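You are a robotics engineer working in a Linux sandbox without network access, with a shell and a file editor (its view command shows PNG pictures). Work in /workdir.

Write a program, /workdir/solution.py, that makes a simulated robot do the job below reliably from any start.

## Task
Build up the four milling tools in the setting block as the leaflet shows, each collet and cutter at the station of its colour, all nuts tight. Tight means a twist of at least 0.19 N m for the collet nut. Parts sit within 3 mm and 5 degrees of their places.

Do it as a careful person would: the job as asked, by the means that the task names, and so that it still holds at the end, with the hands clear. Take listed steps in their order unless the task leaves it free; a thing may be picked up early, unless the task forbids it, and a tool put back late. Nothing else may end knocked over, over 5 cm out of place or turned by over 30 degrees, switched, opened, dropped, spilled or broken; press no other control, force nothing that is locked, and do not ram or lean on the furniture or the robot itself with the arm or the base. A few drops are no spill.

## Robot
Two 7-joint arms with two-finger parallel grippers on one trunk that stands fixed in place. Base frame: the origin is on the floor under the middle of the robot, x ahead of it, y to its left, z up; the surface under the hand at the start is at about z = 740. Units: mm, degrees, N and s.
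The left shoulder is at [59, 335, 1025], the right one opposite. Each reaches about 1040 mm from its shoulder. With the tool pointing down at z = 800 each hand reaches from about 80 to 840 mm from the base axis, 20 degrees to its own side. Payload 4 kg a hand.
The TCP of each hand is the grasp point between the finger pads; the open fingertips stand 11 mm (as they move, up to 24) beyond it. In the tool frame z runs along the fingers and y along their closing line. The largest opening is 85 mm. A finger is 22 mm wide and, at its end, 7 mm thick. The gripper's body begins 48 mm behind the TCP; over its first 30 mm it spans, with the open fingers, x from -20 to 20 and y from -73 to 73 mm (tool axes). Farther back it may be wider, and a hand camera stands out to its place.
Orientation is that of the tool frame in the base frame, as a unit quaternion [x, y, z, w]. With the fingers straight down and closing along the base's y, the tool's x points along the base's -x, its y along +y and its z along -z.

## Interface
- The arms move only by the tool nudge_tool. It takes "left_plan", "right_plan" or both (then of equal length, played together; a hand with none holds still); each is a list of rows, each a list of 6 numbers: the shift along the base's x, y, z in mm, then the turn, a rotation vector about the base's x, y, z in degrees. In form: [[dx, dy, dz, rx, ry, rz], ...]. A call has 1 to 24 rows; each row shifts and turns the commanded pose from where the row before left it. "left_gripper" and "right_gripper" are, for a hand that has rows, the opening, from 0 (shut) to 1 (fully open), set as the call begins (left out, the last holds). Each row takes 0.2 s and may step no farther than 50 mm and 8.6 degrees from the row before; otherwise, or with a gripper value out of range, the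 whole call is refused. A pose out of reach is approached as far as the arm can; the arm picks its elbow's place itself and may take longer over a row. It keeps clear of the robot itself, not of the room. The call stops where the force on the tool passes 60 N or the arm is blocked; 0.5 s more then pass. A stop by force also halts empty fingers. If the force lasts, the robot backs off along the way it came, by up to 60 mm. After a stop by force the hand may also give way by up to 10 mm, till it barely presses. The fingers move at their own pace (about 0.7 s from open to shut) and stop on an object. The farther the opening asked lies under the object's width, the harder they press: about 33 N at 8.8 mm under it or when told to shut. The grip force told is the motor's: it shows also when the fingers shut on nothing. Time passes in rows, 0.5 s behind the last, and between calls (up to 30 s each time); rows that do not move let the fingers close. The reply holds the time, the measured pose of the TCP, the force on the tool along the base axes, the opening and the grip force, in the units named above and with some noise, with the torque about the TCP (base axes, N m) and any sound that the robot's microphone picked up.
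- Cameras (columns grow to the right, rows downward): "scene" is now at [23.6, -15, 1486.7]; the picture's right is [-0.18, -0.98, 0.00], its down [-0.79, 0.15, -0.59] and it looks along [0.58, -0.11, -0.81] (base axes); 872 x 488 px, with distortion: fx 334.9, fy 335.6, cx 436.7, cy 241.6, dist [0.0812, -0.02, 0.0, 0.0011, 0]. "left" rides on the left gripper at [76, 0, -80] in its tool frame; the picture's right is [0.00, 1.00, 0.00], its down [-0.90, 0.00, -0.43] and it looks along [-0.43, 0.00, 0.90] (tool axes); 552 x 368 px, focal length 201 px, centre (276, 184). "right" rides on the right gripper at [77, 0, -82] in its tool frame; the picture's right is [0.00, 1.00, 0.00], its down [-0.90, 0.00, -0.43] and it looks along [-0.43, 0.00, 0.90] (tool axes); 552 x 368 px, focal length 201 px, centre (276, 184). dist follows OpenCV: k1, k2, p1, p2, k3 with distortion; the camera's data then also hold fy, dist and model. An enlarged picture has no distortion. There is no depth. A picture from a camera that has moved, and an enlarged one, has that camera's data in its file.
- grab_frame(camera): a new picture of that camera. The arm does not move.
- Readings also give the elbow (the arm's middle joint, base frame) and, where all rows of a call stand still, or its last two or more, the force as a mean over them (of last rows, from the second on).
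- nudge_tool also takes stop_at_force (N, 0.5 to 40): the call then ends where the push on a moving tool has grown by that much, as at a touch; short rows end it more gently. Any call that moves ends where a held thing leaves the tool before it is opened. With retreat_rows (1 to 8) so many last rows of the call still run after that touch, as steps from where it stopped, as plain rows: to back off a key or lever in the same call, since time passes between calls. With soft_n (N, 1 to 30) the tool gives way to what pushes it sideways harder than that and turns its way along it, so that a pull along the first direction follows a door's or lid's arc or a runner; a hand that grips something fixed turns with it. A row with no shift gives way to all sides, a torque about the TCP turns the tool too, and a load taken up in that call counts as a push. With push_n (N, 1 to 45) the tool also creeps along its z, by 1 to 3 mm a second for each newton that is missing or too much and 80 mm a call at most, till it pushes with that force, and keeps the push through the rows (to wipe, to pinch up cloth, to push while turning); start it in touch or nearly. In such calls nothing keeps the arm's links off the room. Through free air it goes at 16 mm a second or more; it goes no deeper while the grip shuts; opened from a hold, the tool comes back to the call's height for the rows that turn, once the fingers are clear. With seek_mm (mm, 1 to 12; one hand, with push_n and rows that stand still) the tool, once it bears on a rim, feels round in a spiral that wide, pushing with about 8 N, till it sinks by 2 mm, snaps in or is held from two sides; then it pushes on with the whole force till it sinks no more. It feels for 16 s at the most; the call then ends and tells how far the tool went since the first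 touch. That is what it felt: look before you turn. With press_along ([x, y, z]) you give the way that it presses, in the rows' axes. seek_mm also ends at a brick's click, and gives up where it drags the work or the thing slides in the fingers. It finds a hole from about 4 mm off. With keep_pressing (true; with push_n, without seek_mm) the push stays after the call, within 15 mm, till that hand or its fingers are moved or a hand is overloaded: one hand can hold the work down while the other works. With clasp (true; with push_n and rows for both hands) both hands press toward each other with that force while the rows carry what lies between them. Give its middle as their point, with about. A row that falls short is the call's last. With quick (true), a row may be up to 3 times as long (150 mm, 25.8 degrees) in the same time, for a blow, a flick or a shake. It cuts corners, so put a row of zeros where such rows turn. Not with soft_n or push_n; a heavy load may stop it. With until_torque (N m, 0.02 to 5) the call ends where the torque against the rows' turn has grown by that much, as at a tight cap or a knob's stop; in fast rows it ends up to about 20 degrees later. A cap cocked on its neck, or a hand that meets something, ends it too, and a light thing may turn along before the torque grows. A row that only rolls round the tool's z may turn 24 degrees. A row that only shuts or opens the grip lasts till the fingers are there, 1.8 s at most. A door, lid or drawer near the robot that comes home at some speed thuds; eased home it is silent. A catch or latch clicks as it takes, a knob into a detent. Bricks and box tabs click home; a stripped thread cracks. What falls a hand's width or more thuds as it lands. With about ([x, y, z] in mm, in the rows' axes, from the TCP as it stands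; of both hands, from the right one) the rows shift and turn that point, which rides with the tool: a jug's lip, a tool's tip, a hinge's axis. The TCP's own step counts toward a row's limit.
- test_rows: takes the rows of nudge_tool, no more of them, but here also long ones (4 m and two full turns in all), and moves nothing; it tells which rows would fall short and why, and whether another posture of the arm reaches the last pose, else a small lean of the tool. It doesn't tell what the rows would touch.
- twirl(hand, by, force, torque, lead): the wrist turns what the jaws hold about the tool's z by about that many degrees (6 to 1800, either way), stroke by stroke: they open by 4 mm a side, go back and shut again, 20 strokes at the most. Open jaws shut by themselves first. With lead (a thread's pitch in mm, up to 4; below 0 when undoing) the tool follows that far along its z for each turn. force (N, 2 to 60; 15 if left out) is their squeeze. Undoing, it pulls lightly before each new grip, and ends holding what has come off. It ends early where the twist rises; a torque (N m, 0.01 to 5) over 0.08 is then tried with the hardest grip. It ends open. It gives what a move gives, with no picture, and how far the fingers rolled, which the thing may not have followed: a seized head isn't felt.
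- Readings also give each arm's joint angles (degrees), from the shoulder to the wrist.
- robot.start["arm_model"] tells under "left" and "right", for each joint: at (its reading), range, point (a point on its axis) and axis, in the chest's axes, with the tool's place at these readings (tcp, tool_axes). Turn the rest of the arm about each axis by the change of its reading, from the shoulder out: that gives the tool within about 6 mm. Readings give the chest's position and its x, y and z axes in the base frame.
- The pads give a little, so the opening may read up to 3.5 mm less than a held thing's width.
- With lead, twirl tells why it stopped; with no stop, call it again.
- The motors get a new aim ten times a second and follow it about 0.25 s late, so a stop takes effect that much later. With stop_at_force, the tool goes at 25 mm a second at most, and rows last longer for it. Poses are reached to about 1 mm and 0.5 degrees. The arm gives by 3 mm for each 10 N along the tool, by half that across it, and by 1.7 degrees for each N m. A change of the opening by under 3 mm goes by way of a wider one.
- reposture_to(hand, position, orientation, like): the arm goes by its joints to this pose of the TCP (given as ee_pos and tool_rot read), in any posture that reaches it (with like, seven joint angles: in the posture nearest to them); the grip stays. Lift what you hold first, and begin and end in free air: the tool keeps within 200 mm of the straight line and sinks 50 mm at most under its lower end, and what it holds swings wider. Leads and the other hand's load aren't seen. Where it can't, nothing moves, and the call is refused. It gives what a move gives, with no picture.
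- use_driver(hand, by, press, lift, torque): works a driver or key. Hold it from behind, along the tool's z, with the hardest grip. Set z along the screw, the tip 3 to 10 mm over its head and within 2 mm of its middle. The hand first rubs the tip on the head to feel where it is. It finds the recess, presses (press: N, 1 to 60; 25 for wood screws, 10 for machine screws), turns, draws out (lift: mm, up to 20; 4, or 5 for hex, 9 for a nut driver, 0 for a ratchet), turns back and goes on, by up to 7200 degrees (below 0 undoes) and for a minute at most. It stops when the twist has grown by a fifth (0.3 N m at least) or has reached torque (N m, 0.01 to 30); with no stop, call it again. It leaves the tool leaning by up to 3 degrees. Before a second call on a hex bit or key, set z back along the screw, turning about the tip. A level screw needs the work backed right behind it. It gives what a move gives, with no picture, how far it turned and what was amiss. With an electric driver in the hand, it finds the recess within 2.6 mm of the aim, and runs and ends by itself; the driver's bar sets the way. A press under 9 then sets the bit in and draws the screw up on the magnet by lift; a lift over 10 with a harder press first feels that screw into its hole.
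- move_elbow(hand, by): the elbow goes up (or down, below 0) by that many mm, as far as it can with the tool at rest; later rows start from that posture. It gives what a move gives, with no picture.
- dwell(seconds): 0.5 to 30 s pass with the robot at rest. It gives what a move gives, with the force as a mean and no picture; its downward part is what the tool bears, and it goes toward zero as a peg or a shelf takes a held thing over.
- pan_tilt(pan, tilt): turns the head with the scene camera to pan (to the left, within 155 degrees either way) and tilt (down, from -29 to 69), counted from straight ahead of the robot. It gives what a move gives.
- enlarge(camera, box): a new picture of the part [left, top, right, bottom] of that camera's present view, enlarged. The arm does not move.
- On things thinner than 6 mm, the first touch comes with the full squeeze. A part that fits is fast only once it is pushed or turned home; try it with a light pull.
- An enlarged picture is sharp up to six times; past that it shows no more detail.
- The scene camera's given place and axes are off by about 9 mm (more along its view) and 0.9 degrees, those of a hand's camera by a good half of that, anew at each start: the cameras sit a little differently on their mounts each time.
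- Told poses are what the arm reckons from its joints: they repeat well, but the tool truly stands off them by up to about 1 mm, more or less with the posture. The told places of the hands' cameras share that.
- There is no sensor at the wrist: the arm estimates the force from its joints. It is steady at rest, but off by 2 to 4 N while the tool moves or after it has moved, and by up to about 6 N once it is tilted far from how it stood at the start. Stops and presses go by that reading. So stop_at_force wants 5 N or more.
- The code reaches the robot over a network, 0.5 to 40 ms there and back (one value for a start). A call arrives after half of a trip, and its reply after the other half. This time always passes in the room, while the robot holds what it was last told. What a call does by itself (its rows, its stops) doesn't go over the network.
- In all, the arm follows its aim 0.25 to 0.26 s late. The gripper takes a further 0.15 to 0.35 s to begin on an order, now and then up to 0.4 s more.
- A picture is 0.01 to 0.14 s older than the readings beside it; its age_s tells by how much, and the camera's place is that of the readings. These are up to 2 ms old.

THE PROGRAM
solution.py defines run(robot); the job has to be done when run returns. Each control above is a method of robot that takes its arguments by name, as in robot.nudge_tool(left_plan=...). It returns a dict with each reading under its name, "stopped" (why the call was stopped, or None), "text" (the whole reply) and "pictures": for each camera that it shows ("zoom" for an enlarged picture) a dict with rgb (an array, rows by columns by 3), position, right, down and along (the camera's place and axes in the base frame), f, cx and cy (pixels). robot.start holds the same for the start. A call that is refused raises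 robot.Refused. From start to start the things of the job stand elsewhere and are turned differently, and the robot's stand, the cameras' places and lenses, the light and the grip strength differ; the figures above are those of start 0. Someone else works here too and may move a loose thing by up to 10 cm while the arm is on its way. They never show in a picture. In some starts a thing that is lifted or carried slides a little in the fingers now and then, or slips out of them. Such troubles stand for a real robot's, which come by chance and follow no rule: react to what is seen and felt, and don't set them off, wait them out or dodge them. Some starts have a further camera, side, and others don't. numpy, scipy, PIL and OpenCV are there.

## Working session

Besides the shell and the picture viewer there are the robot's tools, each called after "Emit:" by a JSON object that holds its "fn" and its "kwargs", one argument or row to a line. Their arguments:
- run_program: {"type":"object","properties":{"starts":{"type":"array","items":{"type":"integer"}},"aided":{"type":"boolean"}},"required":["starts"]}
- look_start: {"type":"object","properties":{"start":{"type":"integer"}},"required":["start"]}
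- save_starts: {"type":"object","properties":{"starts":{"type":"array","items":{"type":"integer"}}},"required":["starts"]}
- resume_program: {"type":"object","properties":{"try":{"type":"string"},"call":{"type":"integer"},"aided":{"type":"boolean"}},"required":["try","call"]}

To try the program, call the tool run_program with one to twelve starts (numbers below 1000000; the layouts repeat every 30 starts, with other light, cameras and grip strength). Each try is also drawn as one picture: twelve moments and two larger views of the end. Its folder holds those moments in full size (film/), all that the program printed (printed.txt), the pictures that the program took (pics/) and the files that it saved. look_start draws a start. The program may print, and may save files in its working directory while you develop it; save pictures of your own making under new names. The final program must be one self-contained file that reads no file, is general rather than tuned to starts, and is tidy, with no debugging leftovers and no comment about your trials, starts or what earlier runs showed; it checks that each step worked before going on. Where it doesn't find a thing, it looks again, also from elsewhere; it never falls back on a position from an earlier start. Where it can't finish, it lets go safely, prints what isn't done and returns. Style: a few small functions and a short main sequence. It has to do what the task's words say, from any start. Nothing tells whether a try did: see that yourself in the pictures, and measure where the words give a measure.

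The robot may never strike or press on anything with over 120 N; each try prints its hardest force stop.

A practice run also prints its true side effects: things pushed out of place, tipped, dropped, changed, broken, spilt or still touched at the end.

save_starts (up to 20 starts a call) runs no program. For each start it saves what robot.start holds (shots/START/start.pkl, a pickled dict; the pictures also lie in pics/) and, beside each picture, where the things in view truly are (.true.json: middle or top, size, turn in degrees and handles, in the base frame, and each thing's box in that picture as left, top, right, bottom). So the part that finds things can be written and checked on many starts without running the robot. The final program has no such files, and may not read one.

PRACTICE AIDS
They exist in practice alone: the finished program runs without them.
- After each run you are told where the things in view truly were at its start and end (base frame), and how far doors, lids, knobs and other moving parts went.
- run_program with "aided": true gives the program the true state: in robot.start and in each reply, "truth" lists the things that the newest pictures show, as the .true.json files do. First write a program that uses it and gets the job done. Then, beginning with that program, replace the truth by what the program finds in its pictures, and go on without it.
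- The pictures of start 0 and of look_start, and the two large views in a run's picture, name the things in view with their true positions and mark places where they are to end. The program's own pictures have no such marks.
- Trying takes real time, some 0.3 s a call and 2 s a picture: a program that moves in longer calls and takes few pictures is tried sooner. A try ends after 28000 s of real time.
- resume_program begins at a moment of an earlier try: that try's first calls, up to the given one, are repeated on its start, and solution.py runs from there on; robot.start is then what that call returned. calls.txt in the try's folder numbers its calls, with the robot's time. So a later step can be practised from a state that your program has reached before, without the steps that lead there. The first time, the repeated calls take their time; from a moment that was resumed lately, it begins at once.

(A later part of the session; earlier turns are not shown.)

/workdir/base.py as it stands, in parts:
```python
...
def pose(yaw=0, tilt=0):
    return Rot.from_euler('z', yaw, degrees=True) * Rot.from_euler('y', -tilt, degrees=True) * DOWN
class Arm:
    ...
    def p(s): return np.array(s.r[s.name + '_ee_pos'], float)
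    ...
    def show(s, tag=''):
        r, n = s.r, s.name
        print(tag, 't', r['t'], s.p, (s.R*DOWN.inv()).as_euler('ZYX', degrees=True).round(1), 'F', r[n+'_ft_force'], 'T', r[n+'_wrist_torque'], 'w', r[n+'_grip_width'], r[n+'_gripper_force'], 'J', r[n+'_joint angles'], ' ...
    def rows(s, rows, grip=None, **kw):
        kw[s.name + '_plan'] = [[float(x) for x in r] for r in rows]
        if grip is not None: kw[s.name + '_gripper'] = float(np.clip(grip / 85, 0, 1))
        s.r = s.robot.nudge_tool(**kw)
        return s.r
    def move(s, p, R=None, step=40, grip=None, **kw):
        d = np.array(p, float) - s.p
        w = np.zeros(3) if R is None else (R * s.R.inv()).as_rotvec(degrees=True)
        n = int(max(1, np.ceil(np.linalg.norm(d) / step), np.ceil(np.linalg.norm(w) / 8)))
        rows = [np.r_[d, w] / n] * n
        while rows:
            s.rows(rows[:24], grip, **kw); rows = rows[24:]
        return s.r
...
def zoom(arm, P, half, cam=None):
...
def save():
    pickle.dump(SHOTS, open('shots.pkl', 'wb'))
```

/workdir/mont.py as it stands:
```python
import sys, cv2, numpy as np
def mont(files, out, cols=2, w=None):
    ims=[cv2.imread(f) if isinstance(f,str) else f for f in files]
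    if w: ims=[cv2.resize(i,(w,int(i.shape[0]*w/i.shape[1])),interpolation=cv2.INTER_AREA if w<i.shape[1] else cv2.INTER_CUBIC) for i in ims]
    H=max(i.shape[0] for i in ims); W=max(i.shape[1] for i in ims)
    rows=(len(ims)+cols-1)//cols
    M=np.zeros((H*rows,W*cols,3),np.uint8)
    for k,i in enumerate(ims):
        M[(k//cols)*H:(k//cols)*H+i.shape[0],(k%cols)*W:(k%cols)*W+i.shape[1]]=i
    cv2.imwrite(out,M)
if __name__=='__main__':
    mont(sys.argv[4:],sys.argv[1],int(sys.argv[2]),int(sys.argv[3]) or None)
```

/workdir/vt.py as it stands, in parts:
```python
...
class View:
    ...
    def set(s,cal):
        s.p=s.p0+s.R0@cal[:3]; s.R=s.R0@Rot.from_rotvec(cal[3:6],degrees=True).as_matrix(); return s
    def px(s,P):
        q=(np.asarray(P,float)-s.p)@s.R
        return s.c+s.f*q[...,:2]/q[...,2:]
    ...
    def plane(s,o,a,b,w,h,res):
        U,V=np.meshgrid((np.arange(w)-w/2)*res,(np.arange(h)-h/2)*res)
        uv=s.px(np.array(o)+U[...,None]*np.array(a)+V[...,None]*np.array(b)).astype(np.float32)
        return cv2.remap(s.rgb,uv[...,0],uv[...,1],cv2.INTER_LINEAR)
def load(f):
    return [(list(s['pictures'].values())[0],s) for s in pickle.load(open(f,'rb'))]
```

View /workdir/v/a.png

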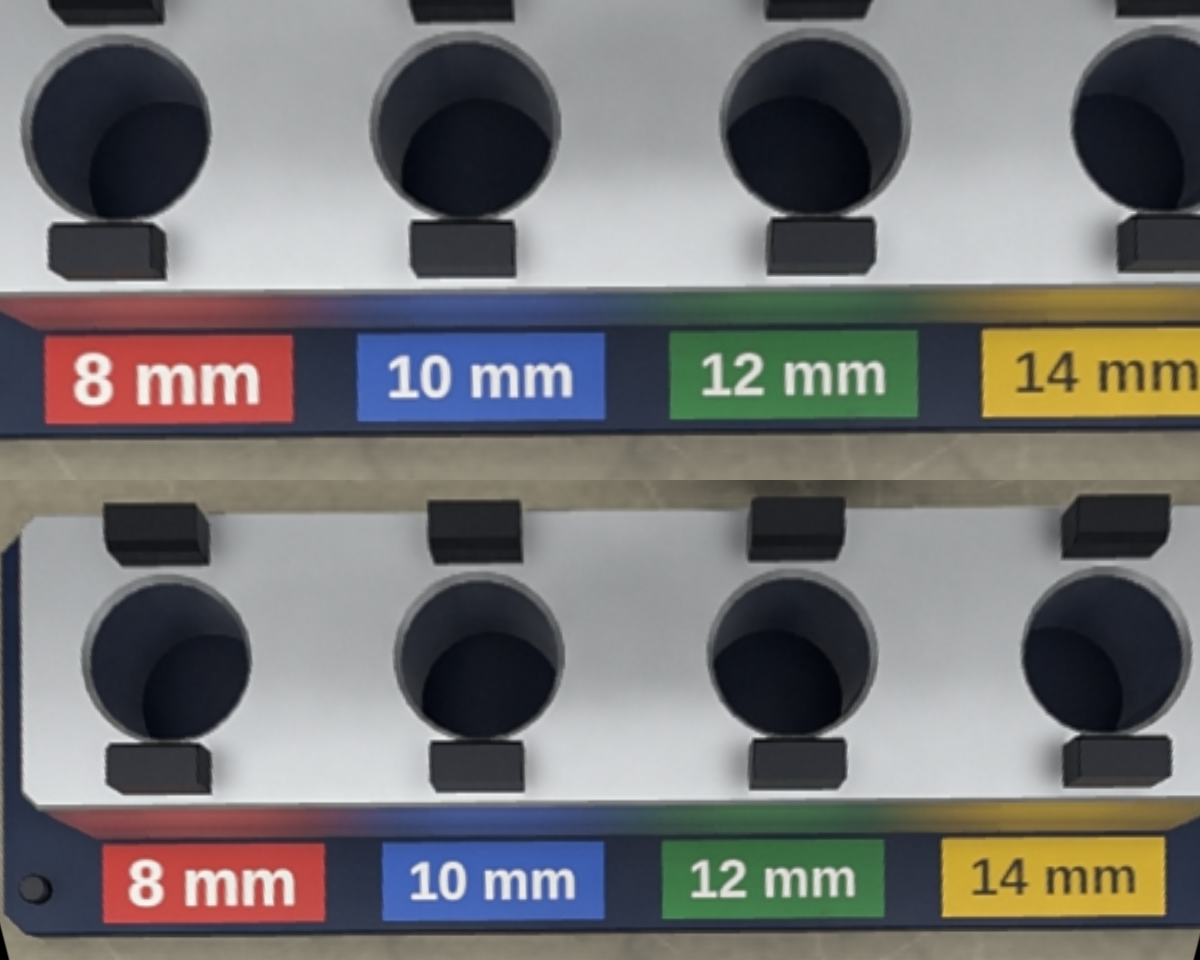

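```bash
cd /workdir; cat >> vt.py <<'EOF'
def edges(v, P, T, reach, sign=0, least=4.):
    """P points, T nearby points along the curve; returns found px, normals, strength"""
    a=v.px(P); t=v.px(P+T*.05)-a; t/=np.linalg.norm(t,axis=1)[:,None]
    n=np.c_[t[:,1],-t[:,0]]
    s=np.arange(-reach-1,reach+1.01,.5)
    g=a[:,None]+s[None,:,None]*n[:,None]
    if not hasattr(v,'sm'): v.sm=cv2.GaussianBlur(v.rgb.astype(np.float32),(0,0),.8)
    I=cv2.remap(v.sm,g[...,0].astype(np.float32),g[...,1].astype(np.float32),cv2.INTER_CUBIC)
    D=I[:,2:]-I[:,:-2]
    G=np.linalg.norm(D,axis=2) if sign==0 else sign*D.sum(2)/1.73
    k=np.clip(G.argmax(1),1,G.shape[1]-2); r=np.arange(len(k))
    l,c,u=G[r,k-1],G[r,k],G[r,k+1]
    off=s[k+1]+.5*np.clip(.5*(l-u)/np.minimum(l-2*c+u,-1e-6),-1,1)
    h,w=v.rgb.shape[:2]
    ok=(c>least)&(c>=l)&(c>=u)&(a>reach+2).all(1)&(a<[w-reach-3,h-reach-3]).all(1)
    return a+off[:,None]*n,n,ok
def circle(r,z,n=48,c=(0,0)):
    a=np.arange(n)*2*np.pi/n
    return np.c_[c[0]+r*np.cos(a),c[1]+r*np.sin(a),np.full(n,z)],np.c_[-np.sin(a),np.cos(a),0*a]
def line(a,b,n):
    a,b=np.array(a,float),np.array(b,float); t=(np.arange(n)+.5)/n
    return a+t[:,None]*(b-a),np.tile((b-a)/np.linalg.norm(b-a),(n,1))
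def join(L): return np.vstack([l[0] for l in L]),np.vstack([l[1] for l in L])
def rz(a): return Rot.from_euler('z',a,degrees=True).as_matrix()
def draw(v,P,im=None,col=(0,255,0)):
    im=v.rgb[...,::-1].copy() if im is None else im
    for u in v.px(P):
        if np.isfinite(u).all() and abs(u).max()<2000:
            x,y=int(round(u[0])),int(round(u[1]))
            if 0<=x<im.shape[1] and 0<=y<im.shape[0]: im[y,x]=col
    return im
EOF
cat > t.py <<'EOF'
from vt import *
S=load('s003.pkl')
V=[View(S[i][0]) for i in range(19)]
def model(x):
    X,Y,Z,yaw,pitch,w,h,off,top,r=x[:10]
    L=[]
    for k in range(4):
        y=(1.5-k)*pitch
        c=[[-off-h/2,y-w/2,0],[-off+h/2,y-w/2,0],[-off+h/2,y+w/2,0],[-off-h/2,y+w/2,0]]
        L+=[line(c[i],c[(i+1)%4],10 if i%2 else 6) for i in range(4)]
    n=sum(len(l[0]) for l in L)
    for k in range(4): L.append(circle(r,top,32,(0,(1.5-k)*pitch)))
    P,T=join(L); R=rz(yaw)
    return P@R.T+[X,Y,Z],T@R.T,n
x=np.r_[637,-99,746,.4,78,62,22,56,30,19.5,np.zeros(6)]
for it,mm in enumerate([4,3,2,1.2,.8,.6,.6]):
    P,T,n=model(x); obs=[]
    for v in V:
        v.set(x[10:]); sc=v.f/np.linalg.norm(v.p-x[:3])
        q,nn,ok=edges(v,P,T,max(2,int(mm*sc)),least=12)
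        if it<2: ok[n:]=False
        obs.append((q,nn,ok,sc))
    def res(x,split=False):
        P,T,n=model(x)
        R=[(((v.set(x[10:]).px(P)-q)*nn).sum(1)/sc)[ok] for v,(q,nn,ok,sc) in zip(V,obs)]
        return R if split else np.concatenate(R+[.01*(x[7:10]-[56,30,19.5])])
    x=least_squares(res,x,loss='cauchy',f_scale=mm/5).x
    print(x,np.median(abs(res(x))))
print([round(np.median(abs(r)),2) for r in res(x,True) if len(r)])
np.save('cal003.npy',x)
P,T,n=model(x)
mont([draw(V[i],P) for i in (2,3,11,14)],'v/a.png',2)
EOF
python3 t.py
```

```text
[636.82 -99.01 749.26   0.32  76.08  60.29  21.59  56.    30.    19.5   -2.    -0.5    4.25   0.04   0.23   0.25] 0.2695462035230543
[636.96 -99.3  749.13   0.26  76.04  60.28  21.4   56.    30.    19.5   -1.88  -0.52   4.62   0.03   0.17   0.29] 0.20528779077859283
[636.02 -99.45 749.12   0.25  76.02  60.26  21.32  54.95  29.12  19.57  -1.82  -0.57   4.74  -0.     0.14   0.29] 0.23845988088979342
[635.64 -99.49 749.16   0.24  75.99  60.22  21.27  54.52  28.77  19.74  -1.94  -0.28   4.84   0.05   0.16   0.31] 0.23140284153616944
[635.4  -99.47 749.38   0.27  76.    60.23  21.28  54.31  28.64  19.81  -1.87  -0.02   4.6    0.09   0.14   0.26] 0.2189501533015751
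[635.36 -99.5  749.46   0.27  75.99  60.23  21.29  54.27  28.64  19.81  -1.81   0.05   4.53   0.1    0.13   0.25] 0.19883737596165169
[635.21 -99.48 749.48   0.29  75.98  60.23  21.28  54.12  28.67  19.87  -1.83   0.1    4.55   0.11   0.14   0.23] 0.20068480124910865
[np.float64(0.11), np.float64(0.2), np.float64(0.14), np.float64(0.15), np.float64(0.25), np.float64(0.17), np.float64(0.28), np.float64(0.59), np.float64(0.38), np.float64(0.25), np.float64(0.32), np.float64(0.04), np.float64(0.33), np.float64(0.19), np.float64(0.04), np.float64(0.22), np.float64(0.35), np.float64(0.05), np.float64(0.04)]
```

View /workdir/v/a.png

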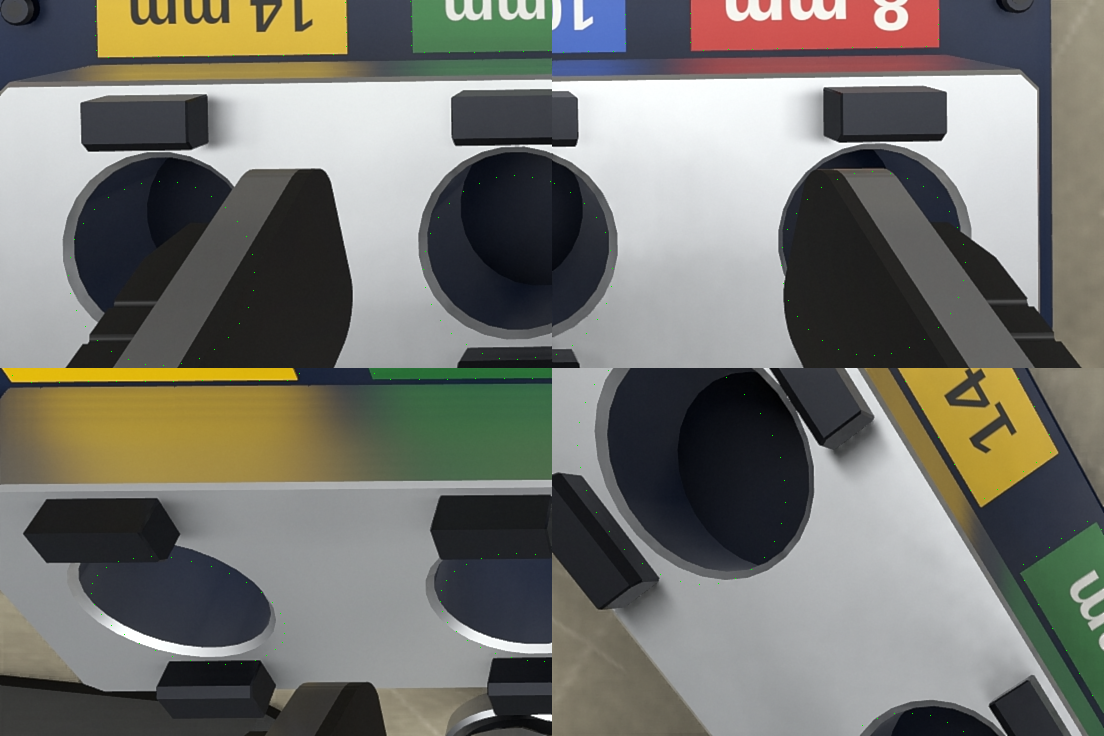

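```bash
cd /workdir; sed -i 's/x=np.r_\[637,-99,746,.4,78,62,22,56,30,19.5,np.zeros(6)\]/x=np.r_[629,-99.5,749.4,.3,76,60.2,21.3,48,30,18.5,-1.8,0,4.5,.1,.14,.23]/; s/\[4,3,2,1.2,.8,.6,.6\]/[2,2,2,2,1.2,.8,.6,.6,.6]/; s/-\[56,30,19.5\]/-[48,30,18.5]/' t.py; cat >> t.py <<'EOF'
v=V[0]
im=v.plane(x[:3]+[0,0,x[8]],rz(x[3])@[0,-1,0],rz(x[3])@[-1,0,0],1400,480,.2)[...,::-1].copy()
for k in range(-14,15): 
    cv2.line(im,(700+50*k,235),(700+50*k,245),(0,255,0)); 
for k in range(-4,5): cv2.line(im,(700+190-5,240+50*k),(700+190+5,240+50*k),(0,255,0))
a=cv2.imread('v/a.png'); mont([a,im],'v/a.png',1)
EOF
python3 t.py
```

```text
[629.05 -99.42 749.15   0.26  76.02  60.27  21.33  48.    30.    18.5   -1.93  -0.41   4.69   0.03   0.17   0.29] 0.17478698943706536
[629.06 -99.42 749.15   0.26  76.02  60.26  21.33  48.    30.    18.5   -1.92  -0.42   4.7    0.03   0.16   0.29] 0.17407458693524264
[629.21 -99.39 749.     0.23  76.07  60.3   21.34  48.21  28.42  19.38  -2.03  -0.84   4.67  -0.04   0.19   0.31] 0.2265433363226804
[628.91 -99.44 748.97   0.19  76.1   60.34  21.36  47.93  28.26  19.87  -1.87  -0.93   4.55  -0.06   0.16   0.32] 0.29188999201941324
[628.82 -99.48 749.04   0.21  76.07  60.3   21.3   47.79  28.32  19.89  -2.04  -0.68   4.59  -0.02   0.18   0.32] 0.26320006005643204
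[628.79 -99.46 749.18   0.24  76.07  60.28  21.3   47.73  28.38  19.88  -2.16  -0.43   4.53   0.02   0.21   0.3 ] 0.24442062739978868
[628.8  -99.47 749.3    0.25  76.07  60.28  21.3   47.73  28.4   19.88  -2.16  -0.24   4.43   0.04   0.21   0.29] 0.22420637193962933
[628.8  -99.48 749.34   0.25  76.06  60.27  21.3   47.73  28.41  19.85  -2.13  -0.18   4.44   0.05   0.2    0.28] 0.22194738754802357
[628.79 -99.49 749.37   0.25  76.05  60.27  21.3   47.71  28.42  19.85  -2.11  -0.13   4.46   0.06   0.2    0.28] 0.22003930863005933
[np.float64(0.12), np.float64(0.22), np.float64(0.16), np.float64(0.17), np.float64(0.24), np.float64(0.2), np.float64(0.15), np.float64(0.57), np.float64(0.21), np.float64(0.29), np.float64(0.21), np.float64(0.07), np.float64(0.29), np.float64(0.25), np.float64(0.19), np.float64(0.15), np.float64(0.36), np.float64(0.1), np.float64(0.11)]
```

View /workdir/v/a.png

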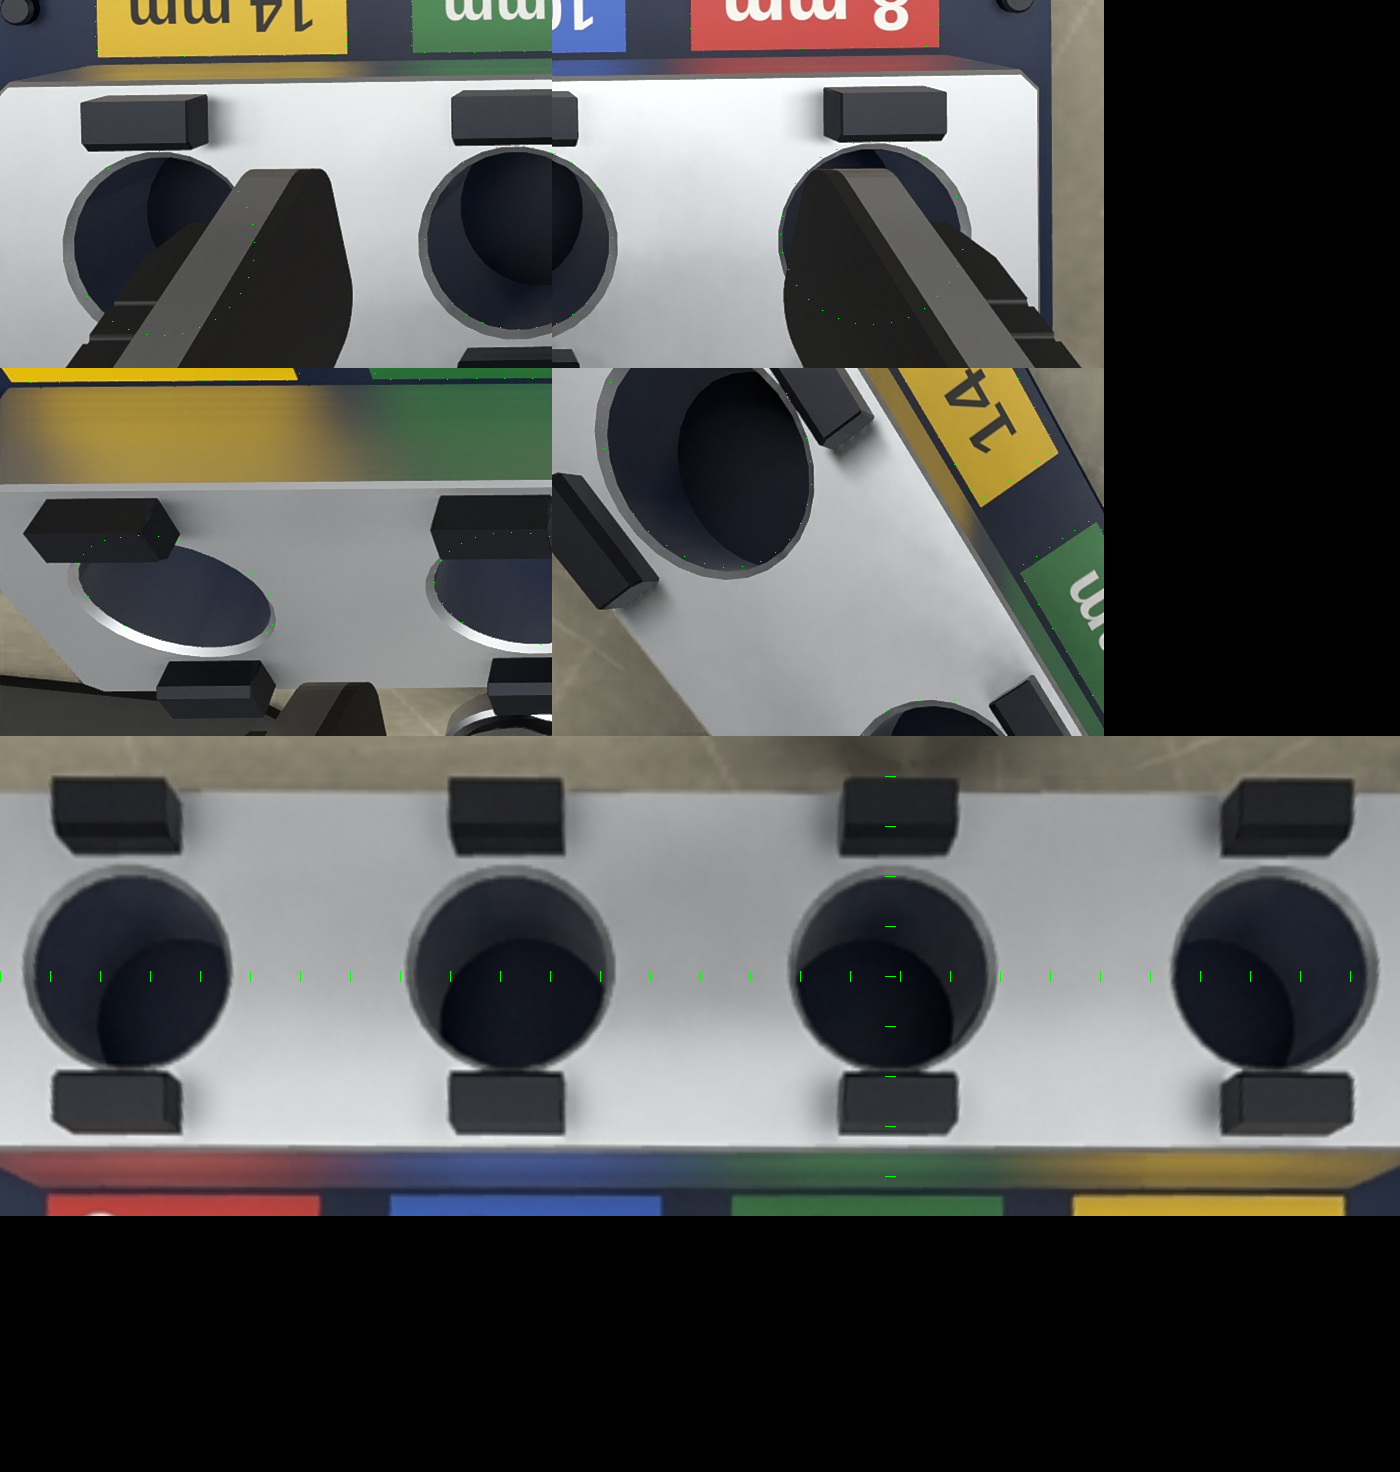

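```bash
cd /workdir; cat > t.py <<'EOF'
from vt import *
S=load('s003.pkl')
V=[View(S[i][0]) for i in range(19)]
grp=[0]+[1+i//3 for i in range(18)]
def model(x):
    X,Y,Z,yaw,w,h,off,top,r,ch,r2,fr=x[:12]; pitch=76
    L=[]
    for k in range(4):
        y=(1.5-k)*pitch
        c=[[-off-h/2,y-w/2,0],[-off+h/2,y-w/2,0],[-off+h/2,y+w/2,0],[-off-h/2,y+w/2,0]]
        L+=[line(c[i],c[(i+1)%4],10 if i%2 else 6) for i in range(4)]
    n=sum(len(l[0]) for l in L)
    for k in range(4): 
        L.append(circle(r,top,32,(0,(1.5-k)*pitch))); L.append(circle(r2,top-ch,32,(0,(1.5-k)*pitch)))
    L.append(line([fr,-130,top],[fr,130,top],30))
    P,T=join(L); R=rz(yaw)
    return P@R.T+[X,Y,Z],T@R.T,n
x0=np.r_[629,-99.5,749.2,.26,60.2,21.3,48,30,20.9,1.8,19.1,34,-2,-.3,4.6,.05,.17,.28,np.zeros(42)]
x=x0.copy()
for it,mm in enumerate([2,1.2,.8,.6,.6,.5,.5,.4,.4]):
    P,T,n=model(x); obs=[]
    cal=lambda x,g: x[12:18]+x[18+6*g:24+6*g]
    for v,g in zip(V,grp):
        v.set(cal(x,g)); sc=v.f/np.linalg.norm(v.p-x[:3])
        q,nn,ok=edges(v,P,T,max(1,int(mm*sc)),least=10)
        if it<2: ok[n:]=False
        obs.append((q,nn,ok,sc))
    def res(x,split=False):
        P,T,n=model(x)
        R=[(((v.set(cal(x,g)).px(P)-q)*nn).sum(1)/sc)[ok] for v,g,(q,nn,ok,sc) in zip(V,grp,obs)]
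        return R if split else np.concatenate(R+[.01*(x[6:12]-x0[6:12]),(x[18:].reshape(-1,6)*[.1,.1,.1,.5,.5,.5]).ravel()])
    x=least_squares(res,x,loss='cauchy',f_scale=mm/4).x
    print(x[:18],np.median(abs(res(x))))
print(x[18:].reshape(-1,6))
print([round(float(np.median(abs(r))),2) for r in res(x,True) if len(r)])
np.save('cal003.npy',x)
# side profiles
cal=x[12:18]
def grid(im,res,step=5):
    im=im[...,::-1].copy(); h,w=im.shape[:2]
    for i in range(-20,21):
        for j in range(-20,21):
            u,v=int(w/2+i*step/res),int(h/2+j*step/res)
            if 0<=u<w and 0<=v<h: cv2.circle(im,(u,v),2 if i==0 or j==0 else 1,(0,255,0),-1)
    return im
def side(i,c,w,h,res):
    v=View(S[i][0],cal); d=np.array(c)-v.p; a=np.cross(d,[0,0,1]); a/=np.linalg.norm(a)
    return grid(v.plane(c,a,[0,0,-1],w,h,res),res)
def top(i,c,w,h,res):
    return grid(View(S[i][0],cal).plane(c,[0,-1,0],[-1,0,0],w,h,res),res)
mont([side(21,[440,-25,780],500,720,.125),top(19,[440,-25,821],500,720,.1),side(25,[500,-318,760],500,720,.0625)],'v/a.png',3)
EOF
python3 t.py
```

```text
[627.96 -97.25 749.85  -0.05  60.31  21.29  48.    30.    20.9    1.8   19.1   34.     0.98  -1.59   3.92   0.01  -0.04   0.52] 0.061881178443784615
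[627.99 -97.14 750.31   0.01  60.32  21.27  48.    30.    20.9    1.8   19.1   34.     1.11  -1.37   3.5    0.05  -0.05   0.45] 0.057757906037828
[627.71 -97.88 750.25  -0.13  60.3   21.28  48.53  29.66  20.71   1.78  19.24  34.74   0.62  -1.5    3.32   0.14  -0.03   0.58] 0.08355802064118087
[628.55 -98.22 749.62  -0.13  60.3   21.29  48.51  29.75  20.71   1.75  19.23  35.09   0.34  -1.36   3.99   0.02  -0.04   0.58] 0.07712560306434804
[628.71 -98.4  749.5   -0.14  60.3   21.29  48.51  29.78  20.71   1.76  19.23  35.11   0.16  -1.36   4.12  -0.01  -0.04   0.58] 0.07539116739409639
[628.89 -98.32 749.48  -0.12  60.3   21.29  48.5   29.79  20.71   1.75  19.23  35.11   0.25  -1.29   4.2   -0.03  -0.04   0.56] 0.07368670032298676
[628.82 -98.34 749.44  -0.12  60.3   21.29  48.5   29.79  20.71   1.75  19.23  35.11   0.22  -1.34   4.22  -0.02  -0.04   0.56] 0.0723392823970105
[628.84 -98.54 749.27  -0.11  60.3   21.29  48.51  29.76  20.7    1.77  19.23  35.11   0.05  -1.27   4.41  -0.    -0.04   0.55] 0.06755244765528672
[628.77 -98.67 749.29  -0.1   60.31  21.29  48.52  29.75  20.7    1.76  19.23  35.11  -0.07  -1.31   4.37   0.    -0.04   0.55] 0.06591679007283695
[[ 0.25  0.05  0.17 -0.   -0.05 -0.03]
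 [-0.35 -0.11  0.31 -0.07  0.09  0.03]
 [ 0.55  0.25 -0.82  0.26 -0.07  0.25]
 [ 0.4  -0.32  0.19  0.05  0.02 -0.04]
 [ 0.31  0.36 -0.07  0.01  0.04 -0.05]
 [-1.39 -0.19 -0.73 -0.06  0.09 -0.01]
 [-0.94 -0.02  0.53 -0.04 -0.18 -0.01]]
[0.06, 0.07, 0.09, 0.14, 0.05, 0.05, 0.09, 0.06, 0.05, 0.06, 0.07, 0.06, 0.19, 0.06, 0.21, 0.11, 0.07, 0.08, 0.06]
```

View /workdir/v/a.png

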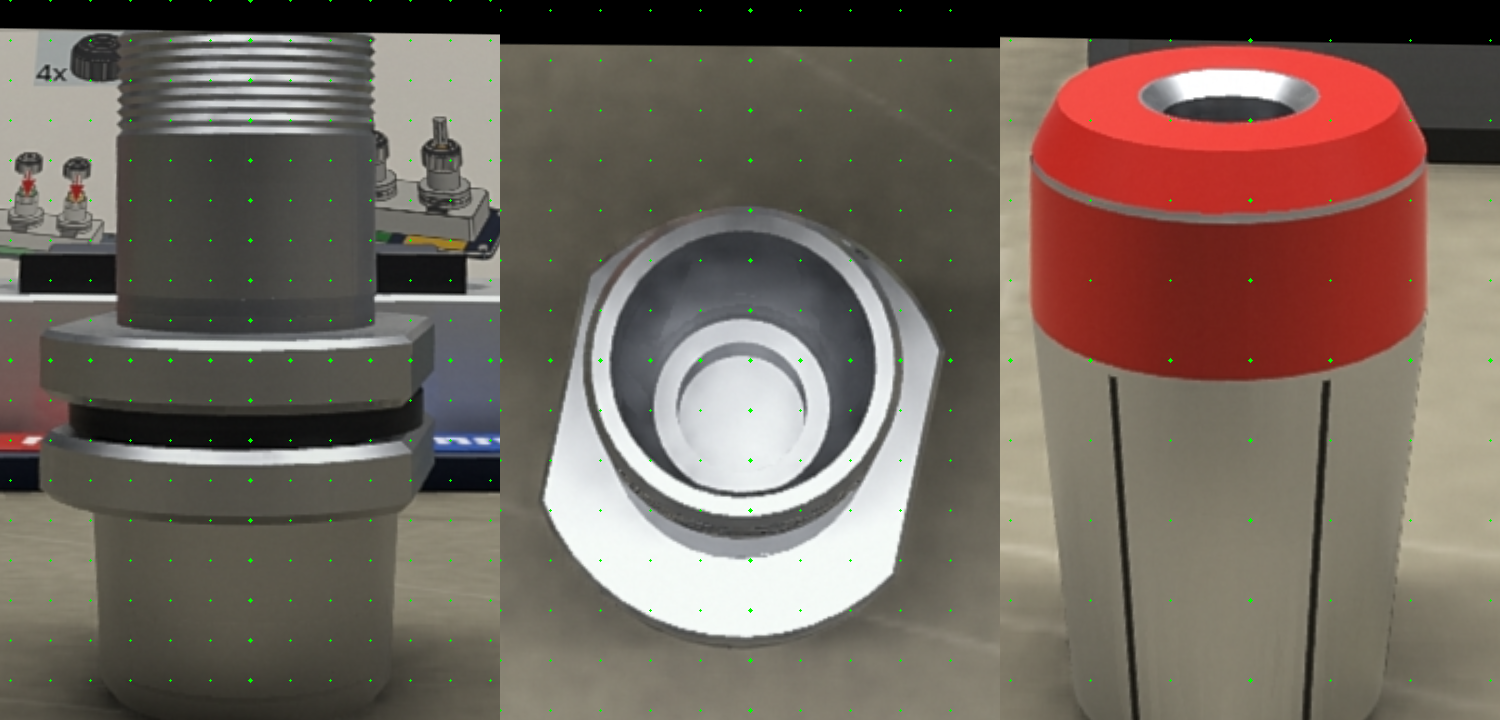

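```bash
cd /workdir; cat > exp.py <<'EOF'
def tr(A, name):
    r = A.robot.grab_frame(camera=A.name)
    print('   truth', [(t['name'], t['centre'], t['yaw'], t['tilt'], t['foot_top_z']) for t in r['truth'] if name in t['name'] and np.hypot(*(np.array(t['centre'][:2]) - A.p[:2])) < 90])
def go(A, p, R=None, **kw):
    A.move(p, R, **kw); A.move(p, R); A.show('go')
def run(robot):
    A = Arm(robot, 'right'); L = Arm(robot, 'left')
    L.move([400, 450, 1050])
    S = np.array([629, -137.0])
    Z = [[0]*6]
    go(A, [440,-25,900], pose(-51), grip=60); tr(A,'holder')
    go(A, [440,-25,818], pose(-51))
    for i in range(2): A.rows(Z); A.show('zero')
    for i in range(3): A.rows([[.3,0,0,0,0,0]]); A.show('dx')
    for i in range(3): A.rows([[-.3,0,0,0,0,0]]); A.show('dx')
    A.rows(Z, grip=0); A.show('grip')
    A.move([440,-25,900]); A.show('lift'); zoom(A, A.p+[0,0,-30], 50); tr(A,'holder')
    go(A, [*S,890], pose(-51-78)); zoom(A, A.p+[0,0,-50], 60); tr(A,'holder')
    go(A, [*S,862], pose(-129))
    A.move([*S,820], stop_at_force=10); A.show('down'); tr(A,'holder')
    A.rows(Z*3, push_n=20); A.show('push'); tr(A,'holder')
    A.rows([[0,0,3,0,0,0]]); A.show('up'); tr(A,'holder')
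    A.rows(Z, grip=50); A.show('open')
    go(A, [*S,920], pose(0)); zoom(A, np.r_[S,810], 50); tr(A,'holder')
    go(A, [456,-463,900], pose(0), grip=45); tr(A,'green')
    go(A, [456,-463,790], pose(0))
    A.rows(Z, grip=0); A.show('grip')
    A.move([456,-463,910]); A.show('lift'); zoom(A, A.p+[0,0,-30], 30); tr(A,'green')
    go(A, [*S,895], pose(0)); zoom(A, A.p+[0,0,-40], 40)
    A.move([*S,850], stop_at_force=8); A.show('down'); tr(A,'green')
    A.rows(Z*3, push_n=20); A.show('push'); tr(A,'green')
    A.rows([[0,0,3,0,0,0]]); A.show('up'); tr(A,'green')
    A.rows([[0,0,3,0,0,0]]); A.show('up'); tr(A,'green')
    A.rows(Z, grip=45); A.show('open')
    go(A, [*S,920], pose(0)); zoom(A, np.r_[S,830], 35); tr(A,'green')
    go(A, [755,-264,900], pose(0,10), grip=35); tr(A,'ball')
    go(A, [755,-264,820], pose(0,10))
    A.rows(Z, grip=0); A.show('grip')
    A.move([755,-264,950]); A.show('lift'); zoom(A, A.p+[0,0,-30], 40); tr(A,'ball')
    go(A, [*S,935], pose(0,10)); zoom(A, A.p+[0,0,-60], 40)
    A.move([*S,870], stop_at_force=8); A.show('down'); tr(A,'ball')
    A.rows(Z*3, push_n=15, seek_mm=4, press_along=[0,0,-1]); A.show('push'); tr(A,'ball')
    A.rows([[0,0,3,0,0,0]]); A.show('up'); tr(A,'ball')
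    A.rows([[0,0,3,0,0,0]]); A.show('up'); tr(A,'ball')
    A.rows(Z, grip=35); A.show('open')
    go(A, [*S,950], pose(0)); zoom(A, np.r_[S,850], 45); tr(A,'ball')
    go(A, [421,117,950], pose(0), grip=60); tr(A,'nut')
    go(A, [421,117,850], pose(0)); zoom(A, np.array([421,117,755]), 28)
    go(A, [421,117,769], pose(0))
    A.rows(Z, grip=0); A.show('grip')
    A.move([421,117,950]); A.show('lift'); zoom(A, A.p+[0,0,-15], 30); tr(A,'nut')
    go(A, [*S,930], pose(0)); zoom(A, A.p+[0,0,-40], 50)
    A.move([*S,840], stop_at_force=8); A.show('down'); tr(A,'nut')
    A.rows(Z*3, push_n=8); A.show('push'); tr(A,'nut')
    for i in range(3):
        A.r = robot.twirl(hand='right', by=1800, lead=1.5, torque=.3); A.show('twirl'); tr(A,'nut')
    go(A, [*S,950], pose(0)); zoom(A, np.r_[S,830], 45); tr(A,'')
    save()
EOF
cat base.py exp.py > solution.py
```

```text
(no output)
```

Emit:
{"fn": "run_program", "kwargs": {
  "starts": [0],
  "aided": true
}}

```text
start 0: the program ran to its end; ended at 226 s after 114 calls; force stops 0; side effects: none; picture: runs/004_start0/film.png
truly, at the start (base frame, mm): tool holder middle [440.0, -25.0, 780.0], turned -12.0 degrees; red collet middle [500.0, -318.0, 758.0], turned 28.0 degrees; twist drill middle [744.0, -313.0, 786.0], turned -103.0 degrees; tool holder middle [786.0, -18.0, 780.0], turned 33.0 degrees; blue collet middle [526.0, -168.0, 758.0], turned 2.0 degrees; end mill middle [722.0, -410.0, 786.0], turned -103.0 degrees; tool holder middle [710.0, -148.0, 780.0], turned 56.0 degrees; green collet middle [456.0, -463.0, 758.0], turned -40.0 degrees; ball mill middle [755.0, -264.0, 786.0], turned -103.0 degrees; tool holder middle [778.0, 106.0, 780.0], turned -108.0 degrees; yellow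 collet middle [658.0, -371.0, 758.0], turned 157.0 degrees; reamer middle [733.0, -362.0, 786.0], turned -103.0 degrees; collet nut middle [580.0, 365.0, 753.0], turned 0.0 degrees; collet nut middle [552.0, 148.0, 753.0], turned 175.0 degrees; collet nut middle [476.0, 220.0, 753.0], turned -127.0 degrees; collet nut middle [421.0, 117.0, 753.0], turned -80.0 degrees
truly, at the end (base frame, mm): tool holder middle [630.0, -138.0, 793.0], turned -90.0 degrees; red collet middle [500.0, -318.0, 758.0], turned 28.0 degrees; twist drill middle [744.0, -313.0, 786.0], turned -103.0 degrees; tool holder middle [786.0, -18.0, 780.0], turned 33.0 degrees; blue collet middle [526.0, -168.0, 758.0], turned 2.0 degrees; end mill middle [722.0, -410.0, 786.0], turned -103.0 degrees; tool holder middle [710.0, -148.0, 780.0], turned 56.0 degrees; ball mill middle [629.0, -137.0, 844.0], turned -94.0 degrees; tool holder middle [778.0, 106.0, 780.0], turned -108.0 degrees; yellow collet middle [658.0, -371.0, 758.0], turned 157.0 degrees; reamer middle [733.0, -362.0, 786.0], turned -103.0 degrees; collet nut middle [580.0, 365.0, 753.0], turned 0.0 degrees; collet nut middle [552.0, 148.0, 753.0], turned 175.0 degrees; collet nut middle [476.0, 220.0, 753.0], turned -127.0 degrees; collet nut middle [630.0, -138.0, 838.0], turned 104.0 degrees; shank rack middle [739.0, -337.0, 754.0], turned -103.0 degrees
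 100.7 [ 630.3 -137.3  859.7] [-0.  -0.1  0.1] F [1.9, -0.4, 0.9] T [-0.04, -0.15, 0.09] w 38.4 30.6 J [1.9, 54.3, -37.5, 65.3, 31.7, 69.9, 142.0] stop stopped in row 3 (right hand): the force on the tool changed by as much as was asked; the commanded pose now lies on the row's line, as far along as the tool got ["right joints allow a turn about the tool's z of: [360.0, -40.0]", "stopped in row 3 (right hand): the force on the tool changed by as much as was asked; the commanded pose now lies on the row's line, as far along as the tool got"]
   truth [('collet nut', [630.0, -138.0, 843.0], -75.0, 0, [830.0, 856.0])]
push t 101.8 [ 630.2 -137.3  859.7] [-0.  -0.1  0.1] F [0.1, -2.6, 7.0] T [-0.06, -0.09, 0.08] w 38.4 31.7 J [2.0, 54.3, -37.5, 65.3, 31.7, 69.9, 142.0] stop None ["right joints allow a turn about the tool's z of: [360.0, -40.0]"]
   truth [('collet nut', [630.0, -138.0, 843.0], -75.0, 0, [830.0, 856.0])]
twirl t 169.1 [ 629.7 -138.1  856.6] [50.4 -0.1 -0. ] F [-0.2, -0.1, -0.2] T [0.01, -0.06, 0.09] w 58.0 0.0 J [33.6, 51.2, 32.1, 67.6, -26.6, 68.0, -131.2] stop None ['fingers rolled: 1030.0', 'strokes: 6']
   truth [('collet nut', [630.0, -138.0, 839.0], -24.0, 0, [826.0, 852.0])]
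twirl t 207.2 [ 629.8 -138.1  856.1] [175.4   0.3  -0.4] F [-0.3, -2.0, -0.1] T [0.34, -0.04, -0.06] w 58.0 0.1 J [19.1, 48.7, 1.5, 67.2, -1.6, 63.8, -22.0] stop the twist at the wrist rose to the torque asked for ['fingers rolled: 223.0', 'strokes: 4', 'stopped: the twist at the wrist rose to the torque asked for']
   truth [('collet nut', [630.0, -138.0, 838.0], 102.0, 0, [825.0, 851.0])]
twirl t 219.9 [ 629.8 -138.1  856.5] [171.5   0.3  -0.3] F [0.1, -1.2, -0.3] T [0.22, 0.03, 0.08] w 57.7 0.1 J [19.7, 48.6, 2.6, 67.2, -2.3, 63.8, -25.5] stop the twist at the wrist rose to the torque asked for ['fingers rolled: 1.0', 'strokes: 2', 'stopped: the twist at the wrist rose to the torque asked for']
   truth [('collet nut', [630.0, -138.0, 838.0], 104.0, 0, [825.0, 851.0])]
go t 225.6 [ 629.  -136.   949.5] [-0.1  0.   0.3] F [-0.5, -1.4, -0.2] T [0.23, -0.13, 0.09] w 57.7 0.0 J [41.1, 51.5, 56.0, 59.5, -40.9, 86.5, -175.4] stop None ["right joints allow a turn about the tool's z of: [0.0, -360.0]"]
   truth [('tool holder', [630.0, -138.0, 793.0], -90.0, 0, [753.0, 834.0]), ('tool holder', [710.0, -148.0, 780.0], 56.0, 0, [740.0, 821.0]), ('ball mill', [629.0, -137.0, 844.0], -94.0, 0, [802.0, 886.0]), ('collet nut', [630.0, -138.0, 838.0], 104.0, 0, [825.0, 851.0])]
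```

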